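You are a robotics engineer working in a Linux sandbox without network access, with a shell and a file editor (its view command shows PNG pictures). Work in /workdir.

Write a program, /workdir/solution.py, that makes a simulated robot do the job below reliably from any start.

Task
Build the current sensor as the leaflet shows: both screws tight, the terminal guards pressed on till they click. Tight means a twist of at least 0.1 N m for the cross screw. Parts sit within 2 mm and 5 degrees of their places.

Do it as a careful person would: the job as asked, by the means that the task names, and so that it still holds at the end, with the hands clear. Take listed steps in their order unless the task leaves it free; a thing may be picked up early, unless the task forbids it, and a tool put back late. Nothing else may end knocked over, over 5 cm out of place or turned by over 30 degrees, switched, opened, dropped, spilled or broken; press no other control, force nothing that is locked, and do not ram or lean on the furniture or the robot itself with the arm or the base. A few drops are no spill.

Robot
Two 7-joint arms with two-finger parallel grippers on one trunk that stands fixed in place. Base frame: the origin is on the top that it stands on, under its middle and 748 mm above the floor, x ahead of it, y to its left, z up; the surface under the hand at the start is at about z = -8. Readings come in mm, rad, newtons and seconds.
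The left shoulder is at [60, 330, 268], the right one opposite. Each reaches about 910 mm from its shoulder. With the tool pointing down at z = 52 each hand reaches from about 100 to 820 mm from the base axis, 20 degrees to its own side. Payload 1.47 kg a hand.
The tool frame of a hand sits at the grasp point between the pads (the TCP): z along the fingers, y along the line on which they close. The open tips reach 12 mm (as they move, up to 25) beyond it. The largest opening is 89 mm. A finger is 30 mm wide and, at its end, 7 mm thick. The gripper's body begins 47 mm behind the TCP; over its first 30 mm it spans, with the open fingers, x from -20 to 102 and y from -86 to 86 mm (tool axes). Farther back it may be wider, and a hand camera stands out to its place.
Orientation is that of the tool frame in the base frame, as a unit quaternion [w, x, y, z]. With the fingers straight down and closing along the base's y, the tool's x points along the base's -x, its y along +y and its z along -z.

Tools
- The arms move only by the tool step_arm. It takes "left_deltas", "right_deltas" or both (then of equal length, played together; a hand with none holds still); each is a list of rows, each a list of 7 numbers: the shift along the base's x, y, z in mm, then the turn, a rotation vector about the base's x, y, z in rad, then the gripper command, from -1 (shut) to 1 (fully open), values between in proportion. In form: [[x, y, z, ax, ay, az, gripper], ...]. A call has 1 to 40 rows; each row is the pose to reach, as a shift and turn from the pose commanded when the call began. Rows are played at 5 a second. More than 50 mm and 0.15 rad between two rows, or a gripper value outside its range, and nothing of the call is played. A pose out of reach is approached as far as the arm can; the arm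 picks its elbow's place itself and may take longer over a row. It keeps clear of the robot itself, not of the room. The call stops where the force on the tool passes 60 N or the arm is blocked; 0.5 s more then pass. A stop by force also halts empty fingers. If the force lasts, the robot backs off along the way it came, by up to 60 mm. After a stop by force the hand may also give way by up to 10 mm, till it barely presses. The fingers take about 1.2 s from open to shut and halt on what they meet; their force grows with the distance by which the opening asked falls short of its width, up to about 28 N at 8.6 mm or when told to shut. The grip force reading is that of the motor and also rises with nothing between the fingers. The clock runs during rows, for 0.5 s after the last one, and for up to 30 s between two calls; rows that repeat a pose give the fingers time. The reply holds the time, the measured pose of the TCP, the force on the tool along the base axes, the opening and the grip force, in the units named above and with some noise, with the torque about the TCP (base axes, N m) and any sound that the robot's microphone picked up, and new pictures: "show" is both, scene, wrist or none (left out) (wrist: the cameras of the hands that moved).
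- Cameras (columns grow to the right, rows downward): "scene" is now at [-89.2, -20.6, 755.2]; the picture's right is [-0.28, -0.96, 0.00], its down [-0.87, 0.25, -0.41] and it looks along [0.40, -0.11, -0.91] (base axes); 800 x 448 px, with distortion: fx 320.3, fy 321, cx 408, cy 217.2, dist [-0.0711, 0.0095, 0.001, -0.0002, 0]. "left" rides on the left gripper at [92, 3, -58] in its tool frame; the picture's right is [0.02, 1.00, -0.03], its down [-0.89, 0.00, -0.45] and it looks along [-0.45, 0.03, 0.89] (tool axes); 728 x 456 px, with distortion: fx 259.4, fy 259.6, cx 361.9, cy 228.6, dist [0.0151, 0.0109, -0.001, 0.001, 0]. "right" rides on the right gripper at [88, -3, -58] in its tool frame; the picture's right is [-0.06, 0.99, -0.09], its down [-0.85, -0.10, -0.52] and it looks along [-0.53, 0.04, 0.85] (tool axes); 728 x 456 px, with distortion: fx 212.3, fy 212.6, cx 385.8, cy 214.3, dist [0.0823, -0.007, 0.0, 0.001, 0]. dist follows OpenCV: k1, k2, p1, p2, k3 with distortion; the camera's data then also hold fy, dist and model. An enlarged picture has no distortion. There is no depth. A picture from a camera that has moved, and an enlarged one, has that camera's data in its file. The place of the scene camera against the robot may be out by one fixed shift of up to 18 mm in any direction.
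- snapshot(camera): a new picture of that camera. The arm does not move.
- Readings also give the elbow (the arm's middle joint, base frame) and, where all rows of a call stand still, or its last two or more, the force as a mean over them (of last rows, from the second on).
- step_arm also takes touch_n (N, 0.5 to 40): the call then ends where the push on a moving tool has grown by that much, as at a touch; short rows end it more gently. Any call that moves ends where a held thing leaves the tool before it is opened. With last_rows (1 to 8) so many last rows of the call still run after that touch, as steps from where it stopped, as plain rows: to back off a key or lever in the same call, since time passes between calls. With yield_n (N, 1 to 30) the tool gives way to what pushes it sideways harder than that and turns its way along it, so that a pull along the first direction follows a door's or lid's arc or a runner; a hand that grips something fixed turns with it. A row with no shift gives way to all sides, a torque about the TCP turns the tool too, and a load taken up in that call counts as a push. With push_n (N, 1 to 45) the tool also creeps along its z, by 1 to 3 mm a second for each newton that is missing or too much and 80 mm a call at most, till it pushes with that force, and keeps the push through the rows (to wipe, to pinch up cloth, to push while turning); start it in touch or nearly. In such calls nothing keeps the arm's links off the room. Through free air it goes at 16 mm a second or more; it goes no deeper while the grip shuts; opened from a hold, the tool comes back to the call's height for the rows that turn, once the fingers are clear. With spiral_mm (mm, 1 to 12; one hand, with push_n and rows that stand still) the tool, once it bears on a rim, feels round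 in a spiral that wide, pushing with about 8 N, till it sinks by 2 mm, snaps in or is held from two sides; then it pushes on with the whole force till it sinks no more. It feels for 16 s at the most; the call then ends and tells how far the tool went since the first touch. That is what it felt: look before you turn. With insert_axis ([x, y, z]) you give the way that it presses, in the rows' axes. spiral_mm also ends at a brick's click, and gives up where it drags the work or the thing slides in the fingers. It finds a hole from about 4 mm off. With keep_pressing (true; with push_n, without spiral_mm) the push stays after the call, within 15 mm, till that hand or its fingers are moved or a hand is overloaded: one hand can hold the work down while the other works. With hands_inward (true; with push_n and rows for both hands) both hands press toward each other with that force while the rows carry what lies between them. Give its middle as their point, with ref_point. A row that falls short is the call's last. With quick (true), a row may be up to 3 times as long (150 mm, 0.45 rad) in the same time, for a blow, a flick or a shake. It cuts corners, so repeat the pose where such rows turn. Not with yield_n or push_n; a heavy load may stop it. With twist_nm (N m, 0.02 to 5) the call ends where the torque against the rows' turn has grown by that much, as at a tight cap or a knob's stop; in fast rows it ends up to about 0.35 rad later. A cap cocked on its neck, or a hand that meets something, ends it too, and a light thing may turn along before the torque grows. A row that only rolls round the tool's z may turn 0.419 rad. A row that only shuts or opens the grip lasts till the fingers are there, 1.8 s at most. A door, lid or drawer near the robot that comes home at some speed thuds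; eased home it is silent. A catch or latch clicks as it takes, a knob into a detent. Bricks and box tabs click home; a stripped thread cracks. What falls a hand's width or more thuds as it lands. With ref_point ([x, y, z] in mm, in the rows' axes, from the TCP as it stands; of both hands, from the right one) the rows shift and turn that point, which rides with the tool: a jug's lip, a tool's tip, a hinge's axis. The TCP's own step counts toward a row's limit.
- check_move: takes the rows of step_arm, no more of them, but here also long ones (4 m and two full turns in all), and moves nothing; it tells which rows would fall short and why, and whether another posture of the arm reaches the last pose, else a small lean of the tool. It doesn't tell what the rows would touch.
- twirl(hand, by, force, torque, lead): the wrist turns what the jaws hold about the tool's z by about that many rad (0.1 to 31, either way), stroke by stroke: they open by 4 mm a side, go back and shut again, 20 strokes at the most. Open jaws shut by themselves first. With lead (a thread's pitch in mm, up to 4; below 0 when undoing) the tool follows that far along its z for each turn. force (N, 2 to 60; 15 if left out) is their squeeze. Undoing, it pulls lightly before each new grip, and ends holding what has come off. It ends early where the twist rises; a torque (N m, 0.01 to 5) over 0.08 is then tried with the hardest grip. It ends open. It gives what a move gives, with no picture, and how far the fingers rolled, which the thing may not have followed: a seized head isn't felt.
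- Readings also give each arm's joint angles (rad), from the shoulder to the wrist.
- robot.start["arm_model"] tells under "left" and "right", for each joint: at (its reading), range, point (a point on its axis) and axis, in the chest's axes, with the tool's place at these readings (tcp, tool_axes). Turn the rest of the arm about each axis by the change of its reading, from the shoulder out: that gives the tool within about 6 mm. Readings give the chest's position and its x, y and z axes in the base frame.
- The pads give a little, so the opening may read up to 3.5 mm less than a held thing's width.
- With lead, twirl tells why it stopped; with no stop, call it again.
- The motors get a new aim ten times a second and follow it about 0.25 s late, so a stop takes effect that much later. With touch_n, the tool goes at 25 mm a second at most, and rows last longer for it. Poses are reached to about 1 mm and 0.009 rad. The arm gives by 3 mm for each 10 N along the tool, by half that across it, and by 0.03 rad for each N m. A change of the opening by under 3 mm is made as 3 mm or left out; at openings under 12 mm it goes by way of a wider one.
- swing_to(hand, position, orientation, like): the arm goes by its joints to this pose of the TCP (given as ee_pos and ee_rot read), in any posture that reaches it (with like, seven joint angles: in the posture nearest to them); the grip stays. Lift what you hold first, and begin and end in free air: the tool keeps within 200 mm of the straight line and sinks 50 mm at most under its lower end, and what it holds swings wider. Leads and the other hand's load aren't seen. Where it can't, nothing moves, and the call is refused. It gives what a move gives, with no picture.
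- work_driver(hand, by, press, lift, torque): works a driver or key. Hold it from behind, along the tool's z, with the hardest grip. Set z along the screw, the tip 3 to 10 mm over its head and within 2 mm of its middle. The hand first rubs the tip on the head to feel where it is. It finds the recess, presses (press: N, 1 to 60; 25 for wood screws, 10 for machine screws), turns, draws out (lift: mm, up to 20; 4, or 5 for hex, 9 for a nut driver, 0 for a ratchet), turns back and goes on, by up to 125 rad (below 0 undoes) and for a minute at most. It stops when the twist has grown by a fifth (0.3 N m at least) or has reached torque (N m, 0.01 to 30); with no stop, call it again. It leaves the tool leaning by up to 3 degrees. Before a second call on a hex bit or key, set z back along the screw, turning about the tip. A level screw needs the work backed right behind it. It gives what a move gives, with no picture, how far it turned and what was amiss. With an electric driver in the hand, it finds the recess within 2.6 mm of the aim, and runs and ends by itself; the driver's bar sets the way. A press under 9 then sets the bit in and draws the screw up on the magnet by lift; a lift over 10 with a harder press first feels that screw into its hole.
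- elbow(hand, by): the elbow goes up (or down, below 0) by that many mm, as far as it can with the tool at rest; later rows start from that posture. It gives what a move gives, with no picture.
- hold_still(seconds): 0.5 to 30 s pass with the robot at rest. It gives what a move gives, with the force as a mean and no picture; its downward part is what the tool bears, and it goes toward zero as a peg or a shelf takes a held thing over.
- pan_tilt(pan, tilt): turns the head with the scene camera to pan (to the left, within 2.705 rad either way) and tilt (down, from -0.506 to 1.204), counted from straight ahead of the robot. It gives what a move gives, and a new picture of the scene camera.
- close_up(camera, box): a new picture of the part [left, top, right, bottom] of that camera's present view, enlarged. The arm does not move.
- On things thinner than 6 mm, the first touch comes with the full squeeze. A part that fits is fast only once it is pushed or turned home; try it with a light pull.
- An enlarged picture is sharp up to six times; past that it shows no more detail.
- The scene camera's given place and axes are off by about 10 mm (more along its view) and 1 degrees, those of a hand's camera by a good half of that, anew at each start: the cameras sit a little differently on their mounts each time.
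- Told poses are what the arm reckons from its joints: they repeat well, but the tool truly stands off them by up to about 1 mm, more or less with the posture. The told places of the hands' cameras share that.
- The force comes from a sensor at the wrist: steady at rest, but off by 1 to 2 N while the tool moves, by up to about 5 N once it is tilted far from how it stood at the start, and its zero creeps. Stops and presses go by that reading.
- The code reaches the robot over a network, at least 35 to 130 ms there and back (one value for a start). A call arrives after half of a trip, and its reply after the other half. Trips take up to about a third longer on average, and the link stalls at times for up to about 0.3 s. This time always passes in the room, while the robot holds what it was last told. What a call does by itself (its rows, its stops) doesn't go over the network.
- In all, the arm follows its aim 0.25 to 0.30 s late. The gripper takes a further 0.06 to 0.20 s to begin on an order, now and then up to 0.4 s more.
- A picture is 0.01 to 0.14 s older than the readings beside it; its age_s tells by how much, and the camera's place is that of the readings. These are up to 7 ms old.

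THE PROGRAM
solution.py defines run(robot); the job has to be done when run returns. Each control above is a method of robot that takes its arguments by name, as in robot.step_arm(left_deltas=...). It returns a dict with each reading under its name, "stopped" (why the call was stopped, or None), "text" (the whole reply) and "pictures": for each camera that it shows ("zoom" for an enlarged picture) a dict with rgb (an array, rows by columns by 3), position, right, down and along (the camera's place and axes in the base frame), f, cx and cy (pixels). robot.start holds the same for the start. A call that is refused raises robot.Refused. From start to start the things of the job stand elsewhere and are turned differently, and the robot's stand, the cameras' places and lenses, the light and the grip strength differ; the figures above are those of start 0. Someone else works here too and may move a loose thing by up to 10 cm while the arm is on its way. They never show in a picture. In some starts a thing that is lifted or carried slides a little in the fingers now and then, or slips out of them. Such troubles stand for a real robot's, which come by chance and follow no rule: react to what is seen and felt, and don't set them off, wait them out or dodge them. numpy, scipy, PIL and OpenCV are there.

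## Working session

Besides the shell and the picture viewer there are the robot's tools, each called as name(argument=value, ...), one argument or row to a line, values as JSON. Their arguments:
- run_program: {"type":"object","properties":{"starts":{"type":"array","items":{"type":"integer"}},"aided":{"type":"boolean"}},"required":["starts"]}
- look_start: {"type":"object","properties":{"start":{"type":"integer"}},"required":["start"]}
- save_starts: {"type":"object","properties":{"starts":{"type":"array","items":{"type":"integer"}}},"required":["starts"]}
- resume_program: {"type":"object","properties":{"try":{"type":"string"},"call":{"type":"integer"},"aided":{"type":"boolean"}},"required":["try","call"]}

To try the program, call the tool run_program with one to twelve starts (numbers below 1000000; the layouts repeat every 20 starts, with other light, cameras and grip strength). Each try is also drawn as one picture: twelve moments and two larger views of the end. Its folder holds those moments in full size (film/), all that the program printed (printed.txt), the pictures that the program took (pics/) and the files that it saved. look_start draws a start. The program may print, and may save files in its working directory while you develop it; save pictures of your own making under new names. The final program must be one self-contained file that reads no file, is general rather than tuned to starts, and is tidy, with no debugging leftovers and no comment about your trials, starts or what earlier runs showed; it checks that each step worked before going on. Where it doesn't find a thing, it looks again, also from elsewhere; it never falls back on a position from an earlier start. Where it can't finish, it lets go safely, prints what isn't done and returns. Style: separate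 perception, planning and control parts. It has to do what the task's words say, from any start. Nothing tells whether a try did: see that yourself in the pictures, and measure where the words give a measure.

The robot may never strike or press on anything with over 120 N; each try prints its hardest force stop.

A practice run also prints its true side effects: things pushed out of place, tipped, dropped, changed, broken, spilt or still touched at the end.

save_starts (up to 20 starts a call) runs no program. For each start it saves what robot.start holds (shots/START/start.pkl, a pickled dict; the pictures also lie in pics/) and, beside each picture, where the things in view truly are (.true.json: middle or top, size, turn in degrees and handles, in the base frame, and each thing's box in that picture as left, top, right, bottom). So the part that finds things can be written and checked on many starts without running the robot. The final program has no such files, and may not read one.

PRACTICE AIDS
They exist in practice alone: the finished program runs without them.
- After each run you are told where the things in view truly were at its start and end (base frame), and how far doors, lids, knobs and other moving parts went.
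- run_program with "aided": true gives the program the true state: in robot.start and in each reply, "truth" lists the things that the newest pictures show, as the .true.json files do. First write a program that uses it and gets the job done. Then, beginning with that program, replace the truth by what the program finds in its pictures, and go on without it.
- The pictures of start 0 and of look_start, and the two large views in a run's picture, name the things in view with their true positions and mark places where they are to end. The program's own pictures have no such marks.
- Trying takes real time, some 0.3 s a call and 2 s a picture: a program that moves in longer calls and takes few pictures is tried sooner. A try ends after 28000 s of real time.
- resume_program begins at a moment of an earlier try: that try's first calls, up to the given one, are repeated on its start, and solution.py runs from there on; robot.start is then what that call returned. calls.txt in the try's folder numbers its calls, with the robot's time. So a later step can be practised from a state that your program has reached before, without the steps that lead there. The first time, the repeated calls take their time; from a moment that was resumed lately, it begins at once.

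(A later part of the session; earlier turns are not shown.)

```bash
cd /workdir && cat src/20_picture.py src/40_kinematics.py dev/olib.py dev/xlib.py dev/mont.py
```

```text
# ----------------------------------------------------------------------------------------------
# Perception: pictures and the fit of edge models to them
# ----------------------------------------------------------------------------------------------

class Picture:
    """A picture with its lens and the pose of its camera."""

    DIRECTIONS = 8

    def __init__(self, data, camera, name):
        self.rgb = data["rgb"]
        self.camera = camera
        self.name = name
        self.focal = np.array([data["f"], data.get("fy", data["f"])], float)
        self.centre = np.array([data["cx"], data["cy"]], float)
        self.dist = np.array(data.get("dist", np.zeros(5)), float)
        self.size = np.array(self.rgb.shape[1::-1])
        self.screens = []
        self._cache = {}

    @property
    def eye(self):
        return self.camera[:3, 3]

    def pixels(self, local):
        """Pixels of points given in the camera's frame; points out of sight land far outside."""
        depth = local[..., 2:]
        p = local[..., :2] / np.maximum(depth, 1e-3)
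        if self.dist.any():
            k1, k2, p1, p2, k3 = self.dist
            x, y = p[..., :1], p[..., 1:]
            r2 = np.minimum(x * x + y * y, 5.0)
            p = p * (1 + r2 * (k1 + r2 * (k2 + r2 * k3))) + (r2 < 5) * np.concatenate(
                [2 * p1 * x * y + p2 * (r2 + 2 * x * x), p1 * (r2 + 2 * y * y) + 2 * p2 * x * y], -1)
        return np.where(depth > 1, np.clip(p * self.focal + self.centre, -1e4, 1e4), -1e4)

    def project(self, points):
        return self.pixels(apply(inverse(self.camera), points))

    def contains(self, pixels, margin=0):
        return ((pixels >= margin) & (pixels <= self.size - 1 - margin)).all(-1)

    def rays(self, pixels):
        p = (np.asarray(pixels, float) - self.centre) / self.focal
        if self.dist.any():
            p = cv2.undistortPoints(p.reshape(-1, 1, 2), np.eye(3), self.dist).reshape(p.shape)
        return unit(np.concatenate([p, np.ones_like(p[..., :1])], -1)) @ self.camera[:3, :3].T

    def at_height(self, pixels, z):
        rays = self.rays(pixels)
        return self.eye + rays * (z - self.eye[2]) / np.minimum(rays[..., 2:], -1e-3)

    def density(self, point):
        """Pixels for each mm at that point."""
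        return self.focal[0] / max(apply(inverse(self.camera), point)[2], 20.0)

    def colours(self, points, image=None):
        return lookup(self.rgb if image is None else image, self.project(points))

    def tones(self, blur):
        """The picture on a scale on which edges between dark faces count, too."""
        key = ("tones", blur)
        if key not in self._cache:
            smooth = cv2.GaussianBlur(self.rgb.astype(np.float32), (0, 0), blur)
            self._cache[key] = smooth
        return self._cache[key]

    def edge_maps(self, spread):
        """For each direction of a normal, how clearly an edge runs within spread pixels (0 to 1)."""
        key = ("edges", spread)
        if key not in self._cache:
            tones = self.tones(1.0)
            level = np.sqrt(tones.mean(2) + 20) / 12
            gx, gy = (cv2.Sobel(tones, cv2.CV_32F, *d, scale=1 / 8) for d in ((1, 0), (0, 1)))
            xx, yy, xy = (gx * gx).sum(2), (gy * gy).sum(2), (gx * gy).sum(2)
            power = (xx + yy) / level ** 2
            strength = power / (power + 25 + 6 * np.median(power[::4, ::4]))
            angle = np.arctan2(2 * xy, xx - yy)
            disc = cv2.getStructuringElement(cv2.MORPH_ELLIPSE, (spread // 2 * 2 + 1,) * 2)
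            maps = []
            for k in range(self.DIRECTIONS):
                match = np.maximum(np.cos(angle - np.float32(2 * np.pi * k / self.DIRECTIONS)), 0) ** 3
                maps.append(cv2.GaussianBlur(cv2.dilate(strength * match, disc), (0, 0), 0.3 + spread / 2))
            self._cache[key] = np.stack(maps)
        return self._cache[key]


def lookup(image, pixels):
    """The image's values at these pixels, interpolated."""
    flat = np.asarray(pixels, np.float32).reshape(-1, 2)
    padded = np.zeros((len(flat) // 1024 + 1, 1024, 2), np.float32)
    padded.reshape(-1, 2)[:len(flat)] = flat
    values = cv2.remap(image, padded, None, cv2.INTER_LINEAR, borderMode=cv2.BORDER_REPLICATE)
    return values.reshape(-1, *image.shape[2:])[:len(flat)].reshape(*np.shape(pixels)[:-1], *image.shape[2:])


def unscreened(picture, points, screens=()):
    """Which points the camera sees past the hands and past the screens, given as (shape, pose)."""
    seen = picture.contains(picture.project(points), 3)
    for shape, T in [*picture.screens, *screens]:
        back = inverse(T)
        seen[seen] = ~shape.hides(apply(back, points[seen]), apply(back, picture.eye), shape.fringe)
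    return seen


def visible_edges(picture, shape, T, screens=()):
    """The edge samples of a shape at pose T that the picture shows: their places and pixel normals."""
    eye = apply(inverse(T), picture.eye)
    points, tangents = shape.edges(eye)
    seen = ~shape.hides(points, eye, -0.06)
    seen[seen] = unscreened(picture, apply(T, points[seen]), screens)
    seen &= np.abs((unit(points - eye) * tangents).sum(1)) < 0.96
    points, tangents = points[seen], tangents[seen]
    along = unit(picture.project(apply(T, points + 0.1 * tangents)) - picture.project(apply(T, points)))
    return points, along @ np.array([[0.0, 1.0], [-1.0, 0.0]])


def edge_candidates(picture, pixels, normals, reach, count=4):
    """The clearest colour steps along each normal: their offsets in pixels and their clarity (0 to 1)."""
    step = max(reach / 20, 0.5)
    blur = 0.7 if step < 0.8 else 1.0 if step < 1.6 else 2.0
    offsets = np.arange(-np.ceil(reach / step) - 2, np.ceil(reach / step) + 3) * step
    across = np.stack([-normals[:, 1], normals[:, 0]], 1)
    line = pixels[:, None] + offsets[:, None] * normals[:, None]
    profile = np.mean([lookup(picture.tones(blur), line + k * across[:, None]) for k in (-1.5, 0, 1.5)], 0)
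    slope = np.linalg.norm(profile[:, 2:] - profile[:, :-2], axis=2) / (2 * step)
    before, here, after = slope[:, :-2], slope[:, 1:-1], slope[:, 2:]
    contrast = here * np.hypot(blur, 0.8) / np.sqrt(profile[:, 2:-2].mean(2) + 20)
    peaks = np.where((here > before) & (here >= after) & picture.contains(line[:, 2:-2], 1), contrast, 0)
    exact = offsets[2:-2] + step * np.clip(0.5 * (before - after) / np.minimum(before - 2 * here + after, -1e-6), -1, 1)
    best = np.argsort(-peaks, 1)[:, :count]
    peaks = np.take_along_axis(peaks, best, 1)
    clarity = peaks ** 2 / (peaks ** 2 + 0.4 ** 2) * np.sqrt(peaks / (peaks[:, :1] + 1e-9))
    return np.take_along_axis(exact, best, 1), np.where(peaks > 0.12, clarity, 0)


class Sighting:
    """The edge samples of one shape in one picture, each with the colour steps found near it."""

    def __init__(self, picture, shape, T, reach, screens=()):
        self.picture = picture
        self.points, self.normals = visible_edges(picture, shape, T, screens)
        self.density = picture.density(apply(T, self.points.mean(0) if len(self.points) else np.zeros(3)))
        self.pixels = picture.project(apply(T, self.points))
        self.offsets, self.clarity = edge_candidates(picture, self.pixels, self.normals,
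                                                     max(reach * self.density, 2.5))

    def moved(self, local):
        """How far the samples lie from where they were, along their normals, in pixels."""
        return ((self.picture.pixels(local) - self.pixels) * self.normals).sum(1)

    def match(self, moved, tolerance):
        """For each sample the way to the likeliest colour step in pixels, and the trust in it."""
        gaps = self.offsets - moved[:, None]
        trust = self.clarity * np.exp(-0.5 * (gaps / max(tolerance * self.density, 0.8)) ** 2)
        best = trust.argmax(1)[:, None]
        return np.take_along_axis(gaps, best, 1)[:, 0], np.take_along_axis(trust, best, 1)[:, 0]


def settle(sightings, model, x, sigma, tolerance):
    """Gauss-Newton steps on x (prior: 0, give or take sigma); model(x) gives each sighting's camera points."""
    moved = [s.moved(p) for s, p in zip(sightings, model(x))]
    free = np.flatnonzero(sigma > 0)
    columns = []
    for i in free:
        nudge = np.eye(len(x))[i] * sigma[i] * 1e-3
        columns.append(np.concatenate([s.moved(p) - m for s, p, m in zip(sightings, model(x + nudge), moved)]) * 1e3)
    J = np.stack(columns, 1)
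    cuts = np.cumsum([len(m) for m in moved])[:-1]
    start, change = x[free] / sigma[free], np.zeros(len(free))
    for width in tolerance * np.array([1.6, 1.3, 1.0, 1.0]):
        gaps, weights = [], []
        for s, m, d in zip(sightings, moved, np.split(J @ change, cuts)):
            gap, trust = s.match(m + d, width)
            gaps.append(gap)
            weights.append(trust / (1 + (max(width, 0.2) * s.density) ** 2))
        weighted = J.T * np.concatenate(weights)
        information = weighted @ J + np.eye(len(free))
        change += np.linalg.solve(information, weighted @ np.concatenate(gaps) - start - change)
    x, doubt = x.copy(), np.zeros(len(x))
    x[free] += change * sigma[free]
    doubt[free] = np.sqrt(np.diag(np.linalg.inv(information))) * sigma[free]
    return x, doubt


def nudged(T, x):
    """Pose T shifted by x[:3] and turned by x[3:6], in its own axes."""
    return T @ pose(x[:3], rot(x[3:6]))


class Fit:
    """A pose found in pictures, with the share of the model's edges that they confirm."""

    def __init__(self, T, support, doubt):
        self.pose, self.support, self.doubt = T, support, doubt


def fit_pose(pictures, shape, prior, sigma, reach=2.0, screens=(), start=None):
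    """Refines a pose; sigma tells how far it may be off the prior along and about its own axes."""
    sigma = np.asarray(sigma, float)
    x = np.zeros(6) if start is None else np.concatenate(difference(np.eye(4), inverse(prior) @ start))
    while True:
        sightings = [Sighting(p, shape, nudged(prior, x), reach, screens) for p in pictures]

        def model(x):
            return [apply(inverse(s.picture.camera) @ nudged(prior, x), s.points) for s in sightings]

        x, doubt = settle(sightings, model, x, sigma, reach / 3)
        if reach <= 0.6:
            break
        reach = max(reach * 0.55, 0.6)
    trust = np.concatenate([s.match(s.moved(p), 0.25)[1] for s, p in zip(sightings, model(x))])
    return Fit(nudged(prior, x), trust.sum() / max(len(trust), 20), doubt)


def best_shift(picture, shape, T, reach, screens=(), spread=2):
    """Slides the shape's edges over the picture: the best score and the pixel where its origin then lies."""
    points, normals = visible_edges(picture, shape, T, screens)
    origin = picture.project(T[:3, 3])
    if len(points) < 12:
        return 0.0, origin
    thin = len(points) // 250 + 1
    pixels = np.round(picture.project(apply(T, points[::thin]))).astype(int)
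    bins = np.round(np.arctan2(normals[::thin, 1], normals[::thin, 0]) / np.pi * Picture.DIRECTIONS).astype(int)
    n = int(np.ceil(reach * picture.density(T[:3, 3]) / spread))
    steps = np.arange(-n, n + 1) * spread
    columns = np.clip(pixels[:, :1] + steps, 0, picture.size[0] - 1)
    rows = np.clip(pixels[:, 1:] + steps, 0, picture.size[1] - 1)
    maps = picture.edge_maps(spread)
    scores = maps[bins[:, None, None] % Picture.DIRECTIONS, rows[:, :, None], columns[:, None, :]].mean(0)
    row, column = np.unravel_index(scores.argmax(), scores.shape)
    return float(scores.max()), origin + (steps[column], steps[row])
# ----------------------------------------------------------------------------------------------
# Planning: arm postures and free ways
# ----------------------------------------------------------------------------------------------

class Chain:
    """The kinematics of one arm; all methods work on many postures at once."""

    def __init__(self, reading, side):
        model = reading["arm_model"][side]
        chest = pose(reading["chest position"], np.array(reading["chest axes"]).T)
        self.rest = np.array(model["at"])
        self.low, self.high = np.array(model["range"]).T
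        self.points = apply(chest, model["point"])
        self.axes = unit(np.array(model["axis"]) @ chest[:3, :3].T)
        axes = Rotation.from_matrix(np.array(model["tool_axes"]).T).as_matrix()
        self.tool = chest @ pose(model["tcp"], axes)
        self.shoulder = self.points[0]
        self.crosses = np.array([np.cross(np.eye(3), a) for a in self.axes])

    def forward(self, q):
        """Tool poses, joint points and joint axes."""
        q = np.atleast_2d(q) - self.rest
        R, t = np.tile(np.eye(3), (len(q), 1, 1)), np.zeros((len(q), 3))
        points, axes = [], []
        for i, K in enumerate(self.crosses):
            points.append(R @ self.points[i] + t)
            axes.append(R @ self.axes[i])
            angle = q[:, i, None, None]
            R = R @ (np.eye(3) + np.sin(angle) * K + (1 - np.cos(angle)) * (K @ K))
            t = points[-1] - R @ self.points[i]
        T = np.tile(np.eye(4), (len(q), 1, 1))
        T[:, :3, :3], T[:, :3, 3] = R, t
        return T @ self.tool, np.stack(points, 1), np.stack(axes, 1)

    def solve(self, targets, seeds, rounds=25, margin=0.06):
        """Postures near the seeds for the target poses, and which of them get there."""
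        q = np.array(np.atleast_2d(seeds), float)
        low, high = self.low + margin, self.high - margin
        free = np.ones(q.shape)
        for k in range(rounds + 1):
            T, points, axes = self.forward(q)
            spin = Rotation.from_matrix(targets[..., :3, :3] @ T[:, :3, :3].transpose(0, 2, 1)).as_rotvec()
            error = np.hstack([(targets[..., :3, 3] - T[:, :3, 3]) / 250, spin])
            there = np.abs(error).max(1) < 1e-3
            if k == rounds or there.all():
                return q, there
            J = np.concatenate([np.cross(axes, T[:, None, :3, 3] - points) / 250, axes], 2) * free[..., None]
            step = (J @ np.linalg.solve(J.transpose(0, 2, 1) @ J + 1e-3 * np.eye(6), error[..., None]))[..., 0]
            q += step / np.maximum(np.abs(step).max(1, keepdims=True) / 0.6, 1)
            free = np.where((q < low) | (q > high), 0.05, 1.0)
            q = np.clip(q, low, high)
import pickle,os,sys,glob,time
sys.path.insert(0,'/workdir/dev')
for f in sorted(glob.glob('/workdir/src/[0-9]*.py')): exec(compile(open(f).read(),f,'exec'))
from mont import mont
np.set_printoptions(precision=2,suppress=True,linewidth=200)
def campose(p): 
    U,_,V=np.linalg.svd(np.stack([p['right'],p['down'],p['along']],1)); return pose(p['position'],U@V)
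def load(run):
    S=pickle.load(open(glob.glob(f'/workdir/runs/{run}*/shots.pkl')[0],'rb')); out=[]
    for p in S:
        q=Picture(p,campose(p),p['cam']); q.d=p; q.told=q.camera.copy(); q.label=p['name']; out.append(q)
    return out
def ortho(p,T,hx,hy,res=4,grid=10,gamma=1):
    xs=np.arange(-hx*res,hx*res+1)/res; ys=-np.arange(-hy*res,hy*res+1)/res
    G=np.stack([*np.meshgrid(xs,ys),np.zeros((len(ys),len(xs)))],-1)
    im=p.colours(apply(T,G))[:,:,::-1]; im=(255*(im/255.)**gamma).astype(np.uint8).copy()
    if grid:
        o=im.copy()
        for v in range(-int(hx//grid)*grid,int(hx)+1,grid):
            u=int((v+hx)*res); cv2.line(o,(u,0),(u,im.shape[0]),(0,255,255),1)
        for v in range(-int(hy//grid)*grid,int(hy)+1,grid):
            u=int((hy-v)*res); cv2.line(o,(0,u),(im.shape[1],u),(0,255,255),1)
        im=cv2.addWeighted(im,0.75,o,0.25,0)
        for v in range(-int(hx//grid)*grid,int(hx)+1,grid): cv2.putText(im,str(v),(int((v+hx)*res)-8,10),0,0.33,(0,0,255),1)
        for v in range(-int(hy//grid)*grid,int(hy)+1,grid): cv2.putText(im,str(v),(0,int((hy-v)*res)+3),0,0.33,(0,0,255),1)
    return im
def draw(p,items,up=2,gamma=1,screens=()):
    im=cv2.resize((255*(p.rgb[:,:,::-1]/255.)**gamma).astype(np.uint8),None,fx=up,fy=up,interpolation=cv2.INTER_CUBIC)
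    for k,(sh,T) in enumerate(items):
        P,_=visible_edges(p,sh,T,screens)
        for u in p.project(apply(T,P)): cv2.circle(im,tuple(np.round(((u+0.5)*up-0.5)*16).astype(int)),20,[(0,0,255),(0,255,255),(255,0,255),(255,255,0)][k%4],-1,cv2.LINE_AA,4)
    return im
import pickle,os
for f in ('00_head','10_geom'): exec(open(f'/workdir/src/{f}.py').read())
np.set_printoptions(precision=2,suppress=True,linewidth=200)
def tool(r,h): return pose(r[h+'_ee_pos'],Rotation.from_quat(r[h+'_ee_rot'],scalar_first=True).as_matrix())
def campose(p): 
    U,_,V=np.linalg.svd(np.stack([p['right'],p['down'],p['along']],1)); return pose(p['position'],U@V)
class X:
    def __init__(s,robot):
        s.r=robot; s.last=robot.start; s.shots=[]; s.g={'left':1,'right':1}
        s.p0={c:robot.snapshot(camera=c)['pictures'][c] for c in ('left','right','scene')}
        s.mount={h:inverse(tool(s.last,h))@campose(s.p0[h]) for h in ('left','right')}
    def swing(s,h,T,like=None):
        kw=dict(like=like) if like is not None else {}
        try: s.last=s.r.swing_to(hand=h,position=T[:3,3].tolist(),orientation=Rotation.from_matrix(T[:3,:3]).as_quat(scalar_first=True).tolist(),**kw)
        except s.r.Refused as e: print('refused',h,T[:3,3],e); return False
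        d,w=difference(T,tool(s.last,h)); print('swing',h,T[:3,3],'err',d,w,s.last['stopped'],s.last['t'],np.array(s.last[h+'_joint angles']))
        return True
    def grip(s,h,g):
        s.g[h]=g; s.last=s.r.step_arm(**{h+'_deltas':[[0]*6+[g]]*3})
    def move(s,h,T,step=40,**kw):
        d,w=difference(tool(s.last,h),T); n=int(max(1,np.ceil(norm(d)/step),np.ceil(norm(w)/0.14)))
        s.last=s.r.step_arm(**{h+'_deltas':[[*(d*k/n),*(w*k/n),s.g[h]] for k in range(1,n+1)]},**kw)
        d,w=difference(T,tool(s.last,h)); print('move',h,T[:3,3],'err',d,w,s.last['stopped'],s.last['t'])
    def zoom(s,c,P,rad,name):
        p=s.p0[c]; C=campose(p) if c=='scene' else tool(s.last,c)@s.mount[c]
        q=apply(inverse(C),P); K=np.array([[p['f'],0,p['cx']],[0,p['fy'],p['cy']],[0,0,1]])
        u=cv2.projectPoints(q[None],np.zeros(3),np.zeros(3),K,p['dist'])[0].ravel()
        H,W=p['rgb'].shape[:2]; hh=min(rad*p['f']/q[2],H/2); ww=hh*W/H
        u=np.clip(u,[ww,hh],[W-ww,H-hh])
        box=[int(u[0]-ww),int(u[1]-hh),int(u[0]+ww),int(u[1]+hh)]
        r=s.r.close_up(camera=c,box=box); s.keep(r['pictures']['zoom'],c,name,r,box)
    def snap(s,c,name):
        r=s.r.snapshot(camera=c); s.keep(r['pictures'][c],c,name,r,None)
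    def keep(s,p,c,name,r,box):
        p=dict(p); p.update(cam=c,name=name,box=box,truth=r.get('truth'),tools={h:tool(s.last,h) for h in ('left','right')},gaps={h:s.last[h+'_finger_gap'] for h in ('left','right')},q={h:s.last[h+'_joint angles'] for h in ('left','right')})
        cv2.imwrite(f'x{len(s.shots):03d}_{name}.png',p['rgb'][:,:,::-1]); s.shots.append(p)
    def save(s): pickle.dump(s.shots,open('shots.pkl','wb'))
    def look(s,h,P,yaw,elev,dist):
        # camera at distance dist from P, in direction yaw, elev from the vertical
        M=s.mount[h]; own=np.arctan2(-M[0,2],M[2,2])
        T=tool_down([0,0,0],yaw,own-elev)
        c=np.asarray(P)+dist*np.array([np.cos(yaw)*np.sin(elev),np.sin(yaw)*np.sin(elev),np.cos(elev)])
        T[:3,3]=c-T[:3,:3]@M[:3,3]
        return s.swing(h,T)
import sys,cv2,numpy as np
def mont(files,cols=2,w=800,out='/workdir/pics/m.png',label=True):
    ims=[]
    for f in files:
        im=cv2.imread(f) if isinstance(f,str) else f
        h=int(round(im.shape[0]*w/im.shape[1])); im=cv2.resize(im,(w,h),interpolation=cv2.INTER_AREA if w<im.shape[1] else cv2.INTER_CUBIC)
        if label and isinstance(f,str): cv2.putText(im,'/'.join(f.split('/')[-2:]),(4,14),0,0.45,(0,255,255),1)
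        ims.append(im)
    H=max(i.shape[0] for i in ims)
    ims=[np.pad(i,((0,H-i.shape[0]),(0,0),(0,0))) for i in ims]
    while len(ims)%cols: ims.append(np.zeros_like(ims[0]))
    cv2.imwrite(out,np.vstack([np.hstack(ims[i:i+cols]) for i in range(0,len(ims),cols)]))
if __name__=='__main__':
    mont(sys.argv[3:],int(sys.argv[1]),int(sys.argv[2]))
```

```bash
cd /workdir && ls runs runs/004_start14 runs/005_start14 | head -150; ls shots/14 shots/14/pics; cat shots/14/pics/*scene*.true.json | head -c 3000
```

```text
runs:
002_start14
004_start14
005_start14
006_start14

runs/004_start14:
calls.txt
film
film.png
pics
printed.txt
shots.pkl
solution.py
x000_base.png
x001_base.png
x002_base.png
x003_base.png
x004_base.png
x005_base.png
x006_base.png
x007_base.png
x008_core.png
x009_core.png
x010_core.png
x011_core.png
x012_block.png
x013_block.png
x014_block.png
x015_block.png
x016_bar.png
x017_bar.png
x018_bar.png
x019_parked.png
x020_board.png
x021_board.png
x022_board.png
x023_board.png
x024_hood.png
x025_hood.png
x026_hood.png
x027_hood.png
x028_guard.png
x029_guard.png
x030_screw.png
x031_screw.png
x032_screw.png
x033_screw.png
x034_white.png
x035_white.png
x036_white.png
x037_driver.png
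x038_driver.png
x039_driver.png

runs/005_start14:
calls.txt
film
film.png
log.txt
pics
printed.txt
shots.pkl
solution.py
x000_base.png
x001_basez.png
x002_base.png
x003_basez.png
x004_base.png
x005_basez.png
x006_base.png
x007_basez.png
x008_base.png
x009_basez.png
x010_base.png
x011_basez.png
x012_base.png
x013_basez.png
x014_rack2.png
x015_rack2.png
x016_rack2.png
x017_rack1.png
x018_rack1.png
x019_rack1.png
x020_rack1.png
x021_fing.png
x022_hand.png
x023_fing.png
x024_fing.png
x025_hand.png
x026_fing.png
x027_fing.png
x028_fing.png
x029_hand.png
x030_fing.png
x031_fing.png
x032_hand.png
x033_fing.png
x034_hand.png
x035_fing.png
x036_fing.png
x037_hand.png
x038_fing.png
x039_own.png
x040_own.png
x041_own.png
x042_own.png
x043_own.png
x044_own.png
x045_own.png
x046_mast.png
x047_mast.png
x048_mast.png
x049_mast.png
shots/14:
pics
start.pkl

shots/14/pics:
000_left.json
000_left.png
000_left.true.json
000_right.json
000_right.png
000_right.true.json
000_scene.json
000_scene.png
000_scene.true.json
{"time_s": 0.0, "things": [{"name": "steel core", "centre": [196.0, 63.0, 10.0], "size": [28.0, 15.0, 23.0], "yaw": -153.0, "tilt": 0, "foot_top_z": [-1.0, 22.0], "box": [376, 251, 385, 264]}, {"name": "copper bar", "centre": [337.0, 253.0, 1.0], "size": [15.0, 100.0, 4.0], "yaw": -89.0, "tilt": 0, "foot_top_z": [-1.0, 3.0], "box": [317, 199, 327, 228]}, {"name": "sensing block", "centre": [275.0, 93.0, 6.0], "size": [24.0, 21.0, 14.0], "yaw": 100.0, "tilt": 0, "foot_top_z": [-1.0, 13.0], "box": [368, 229, 377, 237]}, {"name": "steel core", "centre": [431.0, 345.0, 10.0], "size": [28.0, 15.0, 23.0], "yaw": -160.0, "tilt": 0, "foot_top_z": [-1.0, 22.0], "box": [294, 179, 303, 190]}, {"name": "copper bar", "centre": [464.0, 203.0, 8.0], "size": [15.0, 100.0, 4.0], "yaw": -83.0,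 "tilt": 8, "foot_top_z": [-1.0, 17.0], "box": [340, 167, 347, 190]}, {"name": "sensing block", "centre": [155.0, 71.0, 6.0], "size": [24.0, 21.0, 14.0], "yaw": 67.0, "tilt": 0, "foot_top_z": [-1.0, 13.0], "box": [370, 267, 382, 278]}, {"name": "steel core", "centre": [125.0, 177.0, 10.0], "size": [28.0, 15.0, 23.0], "yaw": 64.0, "tilt": 0, "foot_top_z": [-1.0, 22.0], "box": [329, 275, 342, 287]}, {"name": "copper bar", "centre": [333.0, 137.0, 8.0], "size": [15.0, 100.0, 4.0], "yaw": -85.0, "tilt": 8, "foot_top_z": [-1.0, 16.0], "box": [357, 199, 363, 230]}, {"name": "sensing block", "centre": [235.0, 199.0, 6.0], "size": [24.0, 21.0, 14.0], "yaw": 12.0, "tilt": 0, "foot_top_z": [-1.0, 13.0], "box": [330, 238, 339, 248]}, {"name": "long circuit board", "centre": [328.0, -287.0, 16.0], "size": [125.0, 41.0, 19.0], "yaw": -45.0, "tilt": 6, "foot_top_z": [-1.0, 32.0], "box": [482, 206, 518, 240]}, {"name": "sensor hood", "centre": [457.0, -255.0, 10.0], "size": [161.0, 53.0, 22.0], "yaw": -94.0, "tilt": 0, "foot_top_z": [-1.0, 21.0], "box": [460, 175, 513, 198]}, {"name": "cross screw", "centre": [369.0, -387.0, 3.0], "size": [10.0, 10.0, 15.0], "yaw": 161.0, "tilt": 76, "foot_top_z": [-5.0, 11.0]}, {"name": "terminal guard", "centre": [237.0, -260.0, 6.0], "size": [109.0, 13.0, 13.0], "yaw": -71.0, "tilt": 0, "foot_top_z": [-1.0, 12.0], "box": [475, 243, 512, 258]}, {"name": "cross screw", "centre": [252.0, -120.0, 3.0], "size": [10.0, 10.0, 15.0], "yaw": -121.0, "tilt": 75, "foot_top_z": [-4.0, 10.0]}, {"name": "terminal guard", "centre": [138.0, -124.0, 6.0], "size": [109.0, 13.0, 13.0], "yaw": 111.0, "tilt": 0, "foot_top_z": [-1.0, 12.0], "box": [428, 273, 467, 291]}, {"name": "current sensor base", "centre": [345.0, -49.0, 26.0], "size": [162.0, 98.0, 33.0], "yaw": -86.0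, "tilt": 0, "foot_top_z": [9.0, 42.0], "box": [394, 198, 449, 229]}]}
```

View /workdir/start0/pics/000_scene.png

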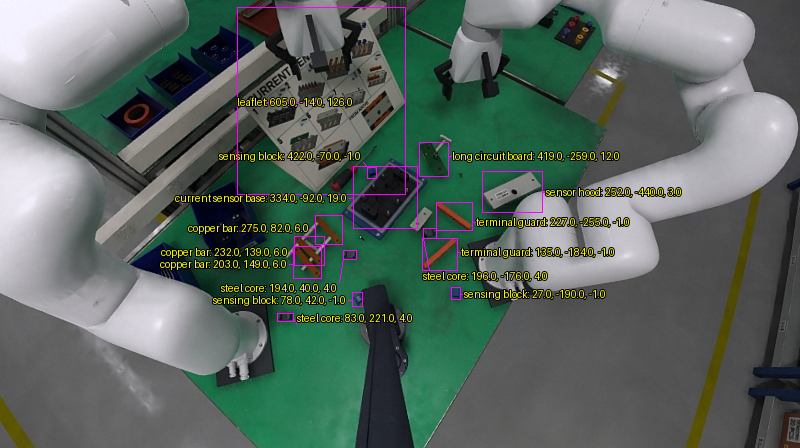

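```bash
cd /workdir && R=runs/004_start14; python3 dev/mont.py 3 620 $R/x001_base.png $R/x004_base.png $R/x009_core.png $R/x013_block.png $R/x016_bar.png $R/x021_board.png $R/x025_hood.png $R/x027_hood.png $R/x029_guard.png $R/x031_screw.png $R/x035_white.png $R/x038_driver.png
```

```text
(no output)
```

View /workdir/pics/m.png

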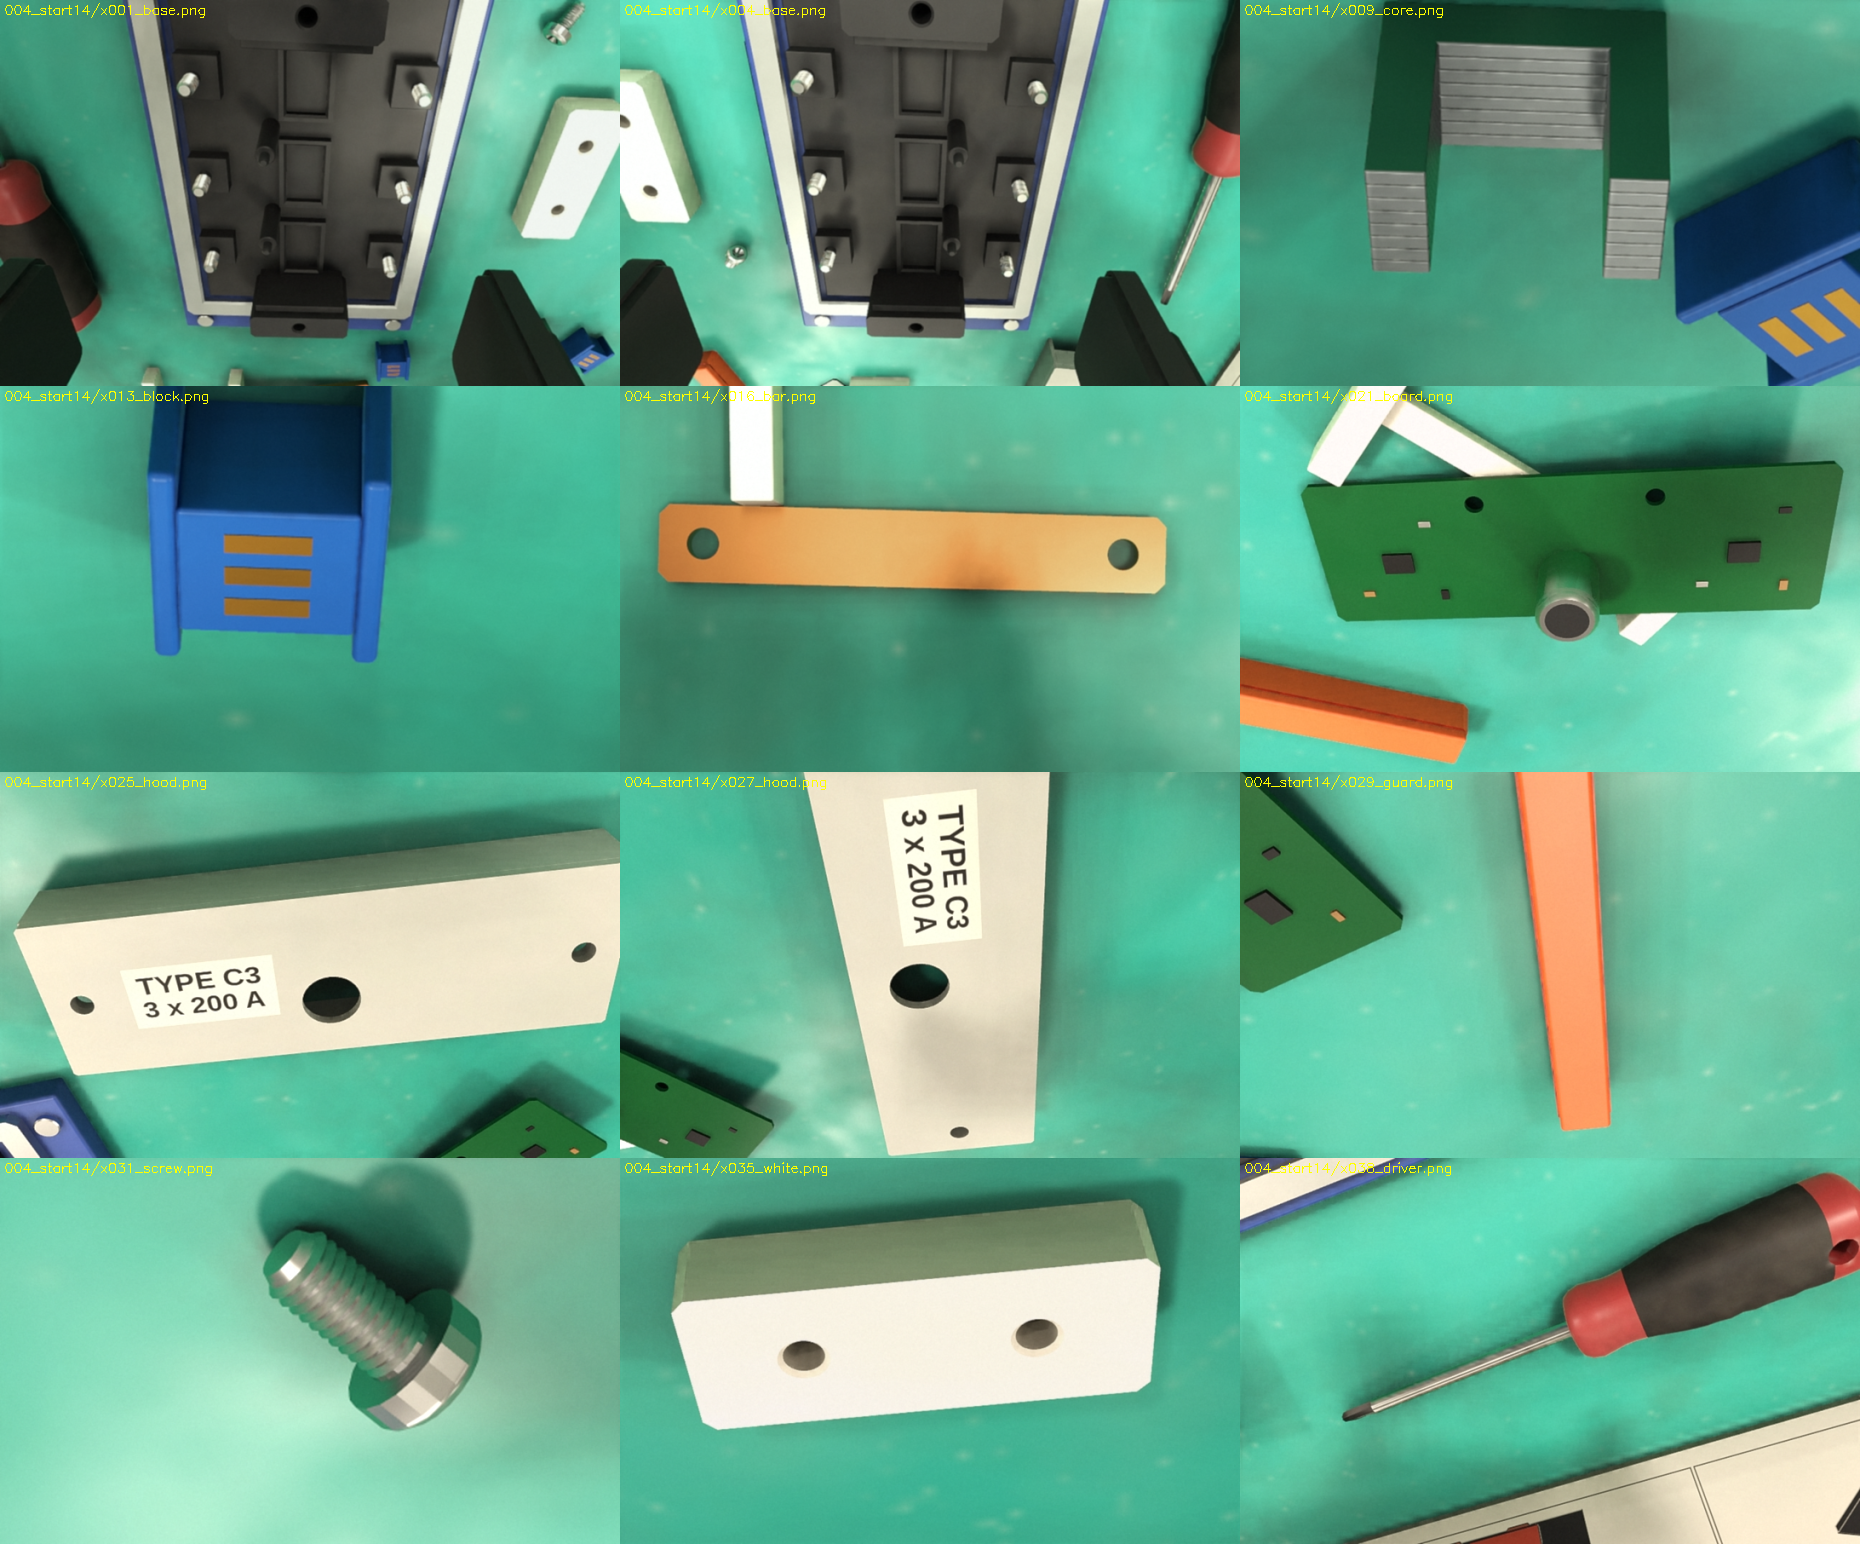

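```bash
cd /workdir && ls pics runs/002_start14 runs/002_start14/pics runs/006_start14 | head -80; cat runs/006_start14/printed.txt | head -80; cat runs/006_start14/log.txt 2>/dev/null | head -80
```

```text
pics:
m.png
m0.png
m1.png
m2.png
m3.png
m4.png

runs/002_start14:
calls.txt
film
film.png
pics
printed.txt
solution.py
z0.png
z1.png
z2.png
z3.png
z4.png
z5.png
z6.png
z7.png
z8.png

runs/002_start14/pics:
000_left.json
000_left.png
000_right.json
000_right.png
000_scene.json
000_scene.png
001_zoom.json
001_zoom.png
002_zoom.json
002_zoom.png
003_zoom.json
003_zoom.png
004_zoom.json
004_zoom.png
005_zoom.json
005_zoom.png
006_zoom.json
006_zoom.png
007_zoom.json
007_zoom.png
008_zoom.json
008_zoom.png
009_zoom.json
009_zoom.png

runs/006_start14:
calls.txt
film
film.png
log.txt
pics
printed.txt
solution.py
swing right [ 300. -520.  280.] err [ 0.  -0.5  0.5] [-0. -0. -0.] None 3.7 [-0.92 -0.61  0.19  2.42  0.12  1.32 -0.26]
want [ 0.23 -0.61  0.03  2.52  0.02  1.23  0.25] [ True]
swing left [350. 250. 250.] err [-0.1 -0.1  0.3] [ 0. -0.  0.] None 7.7 [ 0.23 -0.61  0.04  2.52  0.02  1.23  0.26]
  fk err [-0.15  0.02 -0.02]
want [ 0.88 -0.58 -0.61  2.72 -0.4   0.95  0.59] [ True]
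swing left [350. 250. 150.] err [-0.5 -0.1  0.1] [0. 0. 0.] None 9.2 [ 0.83 -0.57 -0.56  2.72 -0.36  0.95  0.56]
  fk err [-0.11 -0.06 -0.1 ]
move left [350. 250. 130.] err [ 0.2  0.8 -0.1] [0. 0. 0.] None 10.0
[ 0.83 -0.52 -0.59  2.75 -0.37  0.87  0.56]
move left [350.   0. 130.] err [0.9 0.4 0.1] [-0.   -0.01 -0.01] None 12.8
[ 1.14  0.04 -0.29  2.31  0.01  0.79  0.84]
move left [350. 250. 130.] err [-0.4  0.   0.2] [ 0.  0. -0.] None 15.0
[ 0.85 -0.52 -0.6   2.75 -0.38  0.87  0.56]
{'stopped': None, 'text': 'left hand would fall short: row 3 (row 3: joint 2, 4 at its end (1 is at the shoulder); short by 86.0 mm and 0.0 rad; no clear posture reaches the last pose from here; it does with the tool turned by [-0.367, 0.367, 0.0] rad about the base axes)', 'left hand would fall short': 'row 3 (row 3: joint 2, 4 at its end (1 is at the shoulder); short by 86.0 mm and 0.0 rad; no clear posture reaches the last pose from here; it does with the tool turned by [-0.367, 0.367, 0.0] rad about the base axes)', 'pictures': {}}
left hand would fall short: row 3 (row 3: the arm would meet the robot's body; short by 0.0 mm and 0.401 rad; another posture of the arm reaches the last pose)
{'stopped': None, 'text': 'every row is in reach', 'every row is in reach': '', 'pictures': {}}
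every row is in reach
want [-0.29 -0.45 -0.22  2.87  2.99 -0.72 -2.91] [ True]
swing left [166. 405. 100.] err [ 0.5  0.6 -0.1] [-0. -0.  0.] None 21.1 [-0.2  -0.47 -0.29  2.87  2.95 -0.73 -2.84]
  fk err [ 0.11  0.18 -0.42]
want [-0.29 -0.45 -0.22  2.87  2.99 -0.72  1.89] [ True]
refused left [166. 405. 100.] it found no way there; nothing moved
  fk err [ 0.11  0.18 -0.42]
want [-0.29 -0.45 -0.22  2.87  2.99 -0.72 -1.43] [ True]
refused left [166. 405. 100.] it found no way there; nothing moved
  fk err [ 0.11  0.18 -0.42]
left hand would fall short: row 4 (row 4: joint 1 at its end (1 is at the shoulder); short by 69.0 mm and 0.0 rad; another posture of the arm reaches the last pose)
want [ 1.06  0.01  0.04  2.59 -0.    0.54 -0.47] [ True]
swing left [230.  -5.  60.] err [ 0.4 -0.3  0. ] [-0. -0.  0.] None 25.5 [ 0.89  0.01  0.21  2.58 -0.    0.54 -0.46]
  fk err [ 0.63  0.63 -0.54]
(0, 0, 0) {} -> [230.7, -5.1, 59.8] [0.001, 0.708, -0.706, 0.0] [0.0, -0.3, -0.1] [0.05, -0.01, -0.01] None 0.8 0.4
(0.3, 0, 0) {} -> [230.6, -5.1, 59.8] [0.001, 0.708, -0.706, 0.0] [0.1, -0.3, 0.1] [0.04, 0.01, 0.0] None 0.8 0.4
(0.3, 0, 0) {} -> [230.6, -5.1, 59.8] [0.001, 0.708, -0.706, 0.0] [0.0, -0.3, 0.0] [0.04, 0.0, -0.01] None 0.8 0.4
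(0, 0.3, 0) {} -> [230.7, -5.1, 59.8] [0.001, 0.708, -0.706, 0.0] [0.0, -0.3, -0.2] [0.04, 0.0, 0.0] None 0.9 0.4
(0, 0, -0.3) {} -> [230.7, -5.1, 59.8] [0.001, 0.708, -0.706, 0.0] [0.2, -0.1, -0.2] [0.02, 0.03, -0.01] None 0.8 0.4
(0, 0, 0, 0, 0, 0.004) {} -> [230.7, -5.1, 59.8] [0.001, 0.708, -0.706, 0.0] [-0.1, -0.3, -0.3] [0.05, -0.02, 0.0] None 0.8 0.7
(0, 0, 0, 0.004, 0, 0) {} -> [230.7, -5.1, 59.8] [0.001, 0.708, -0.706, 0.0] [0.1, 0.0, 0.1] [0.0, 0.01, 0.0] None 0.9 0.4
(0, 0, 0) {} -> [230.7, -5.1, 59.8] [0.001, 0.708, -0.706, 0.0] [0.2, -0.3, 0.1] [0.05, 0.03, -0.01] None 1.4 0.6
(0, 0, -20) {} -> [231.1, -4.0, 39.9] [-0.002, 0.708, -0.706, -0.002] [-0.2, -0.3, 0.1] [0.04, -0.03, 0.0] None 0.8 0.4
(0, 0, 0) {} -> [230.9, -3.9, 40.0] [-0.002, 0.708, -0.706, -0.002] [-0.2, -0.1, 0.1] [0.01, -0.04, 0.0] None 0.9 0.4
(0, 0, -22) {'touch_n': 3} -> [230.7, -4.3, 24.5] [-0.002, 0.708, -0.706, -0.002] [-0.4, -0.3, 0.6] [0.08, -0.06, -0.01] stopped in row 10 (left hand): the force on the tool changed by as much as was asked; the commanded pose now lies on the row's line, as far along as the tool got 2.5 1.2
t: 40.4
left_ee_pos: [230.7, -4.3, 24.5]
left_ee_rot: [-0.002, 0.708, -0.706, -0.002]
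left_ft_force: [-0.4, -0.3, 0.6]
left_moment: [0.08, -0.06, -0.01]
left_finger_gap: 17.7
left_finger_force: 0.0
left_joint angles: [0.89, 0.129, 0.199, 2.592, -0.068, 0.428, -0.419]
left_elbow: [107.9, 253.9, 551.9]
right_ee_pos: [300.1, -520.3, 280.4]
right_ee_rot: [0.0, 0.966, -0.257, 0.001]
right_ft_force: [-0.1, 0.2, -0.1]
right_moment: [-0.03, -0.03, 0.0]
right_finger_gap: 88.7
right_finger_force: 0.1
right_joint angles: [-0.915, -0.609, 0.192, 2.424, 0.113, 1.316, -0.264]
right_elbow: [-8.8, -225.1, 537.9]
left joints allow a turn about the tool's z of: [3.316, -3.491]
chest position: [-0.0, -0.1, 268.1]
chest axes: [[1.0, 0.0, 0.0], [0.0, 1.0, 0.0], [0.0, 0.0, 1.0]]
head pan, tilt: [0.017, 1.108]
stopped in row 10 (left hand): the force on the tool changed by as much as was asked; the commanded pose now lies on the row's line, as far along as the tool got
(0, 0, 0) {} -> [230.7, -4.5, 24.5] [-0.002, 0.708, -0.706, -0.002] [-0.2, -0.3, 0.5] [0.06, -0.02, -0.01] None 1.2 0.9
(0, 0, 1) {} -> [230.8, -4.8, 25.1] [-0.002, 0.708, -0.706, -0.002] [0.0, -0.2, 0.0] [0.03, -0.01, -0.01] None 0.9 0.4
(0, 0, 3) {} -> [230.9, -4.6, 28.5] [-0.002, 0.708, -0.706, -0.002] [-0.1, -0.3, -0.1] [0.05, -0.03, -0.01] None 0.8 0.4
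(0, 0, -7.5) {'touch_n': 2} -> [230.8, -4.7, 24.3] [-0.002, 0.708, -0.706, -0.002] [0.1, -0.2, 0.6] [0.02, 0.02, 0.0] stopped in row 10 (left hand): the force on the tool changed by as much as was asked; the commanded pose now lies on the row's line, as far along as the tool got 2.6 1.2
(0, 0, 0) {} -> [230.8, -4.8, 24.3] [-0.002, 0.708, -0.706, -0.002] [0.4, -0.1, 0.6] [0.02, 0.06, -0.01] None 1.2 0.9
(0, 0, -1) {} -> [230.9, -4.8, 24.3] [-0.001, 0.708, -0.706, -0.001] [-0.2, 0.8, 3.1] [0.02, 0.04, -0.03] None 1.3 0.6
(0, 0, -1) {} -> [230.9, -4.8, 24.3] [-0.001, 0.708, -0.706, -0.001] [-0.7, 2.0, 6.0] [0.01, 0.08, -0.02] None 1.2 0.6
(1, 0, 0) {} -> [231.1, -4.9, 24.2] [-0.001, 0.708, -0.706, -0.002] [-2.5, 1.8, 6.2] [0.01, 0.08, -0.03] None 1.3 0.6
(0, 0, 5) {} -> [231.3, -4.6, 27.6] [-0.001, 0.708, -0.706, -0.001] [-0.3, -0.4, 0.3] [0.06, -0.06, 0.0] None 0.8 0.4
(0, 0, 0) {'push_n': 10} -> [231.3, -4.7, 24.2] [-0.001, 0.708, -0.707, -0.001] [-2.2, 4.3, 11.5] [-0.04, 0.06, -0.04] None 3.6 2.2
nt angles: [-0.915, -0.609, 0.192, 2.424, 0.113, 1.316, -0.264]
right_elbow: [-8.8, -225.1, 537.9]
left joints allow a turn about the tool's z of: [3.316, -3.665]
chest position: [-0.0, -0.1, 268.1]
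chest axes: [[1.0, 0.0, 0.0001], [0.0, 1.0, 0.0], [-0.0001, 0.0, 1.0]]
head pan, tilt: [0.017, 1.108]
(0, 0, 0) {} -> [231.3, -4.7, 24.2] [-0.001, 0.708, -0.707, -0.001] [-2.2, 4.3, 11.4] [-0.04, 0.05, -0.03] None 1.2 0.6
```

```bash
cd /workdir && R=runs/002_start14; python3 dev/mont.py 3 640 $R/z0.png $R/z1.png $R/z2.png $R/z3.png $R/z4.png $R/z5.png $R/z6.png $R/z7.png $R/z8.png
```

```text
(no output)
```

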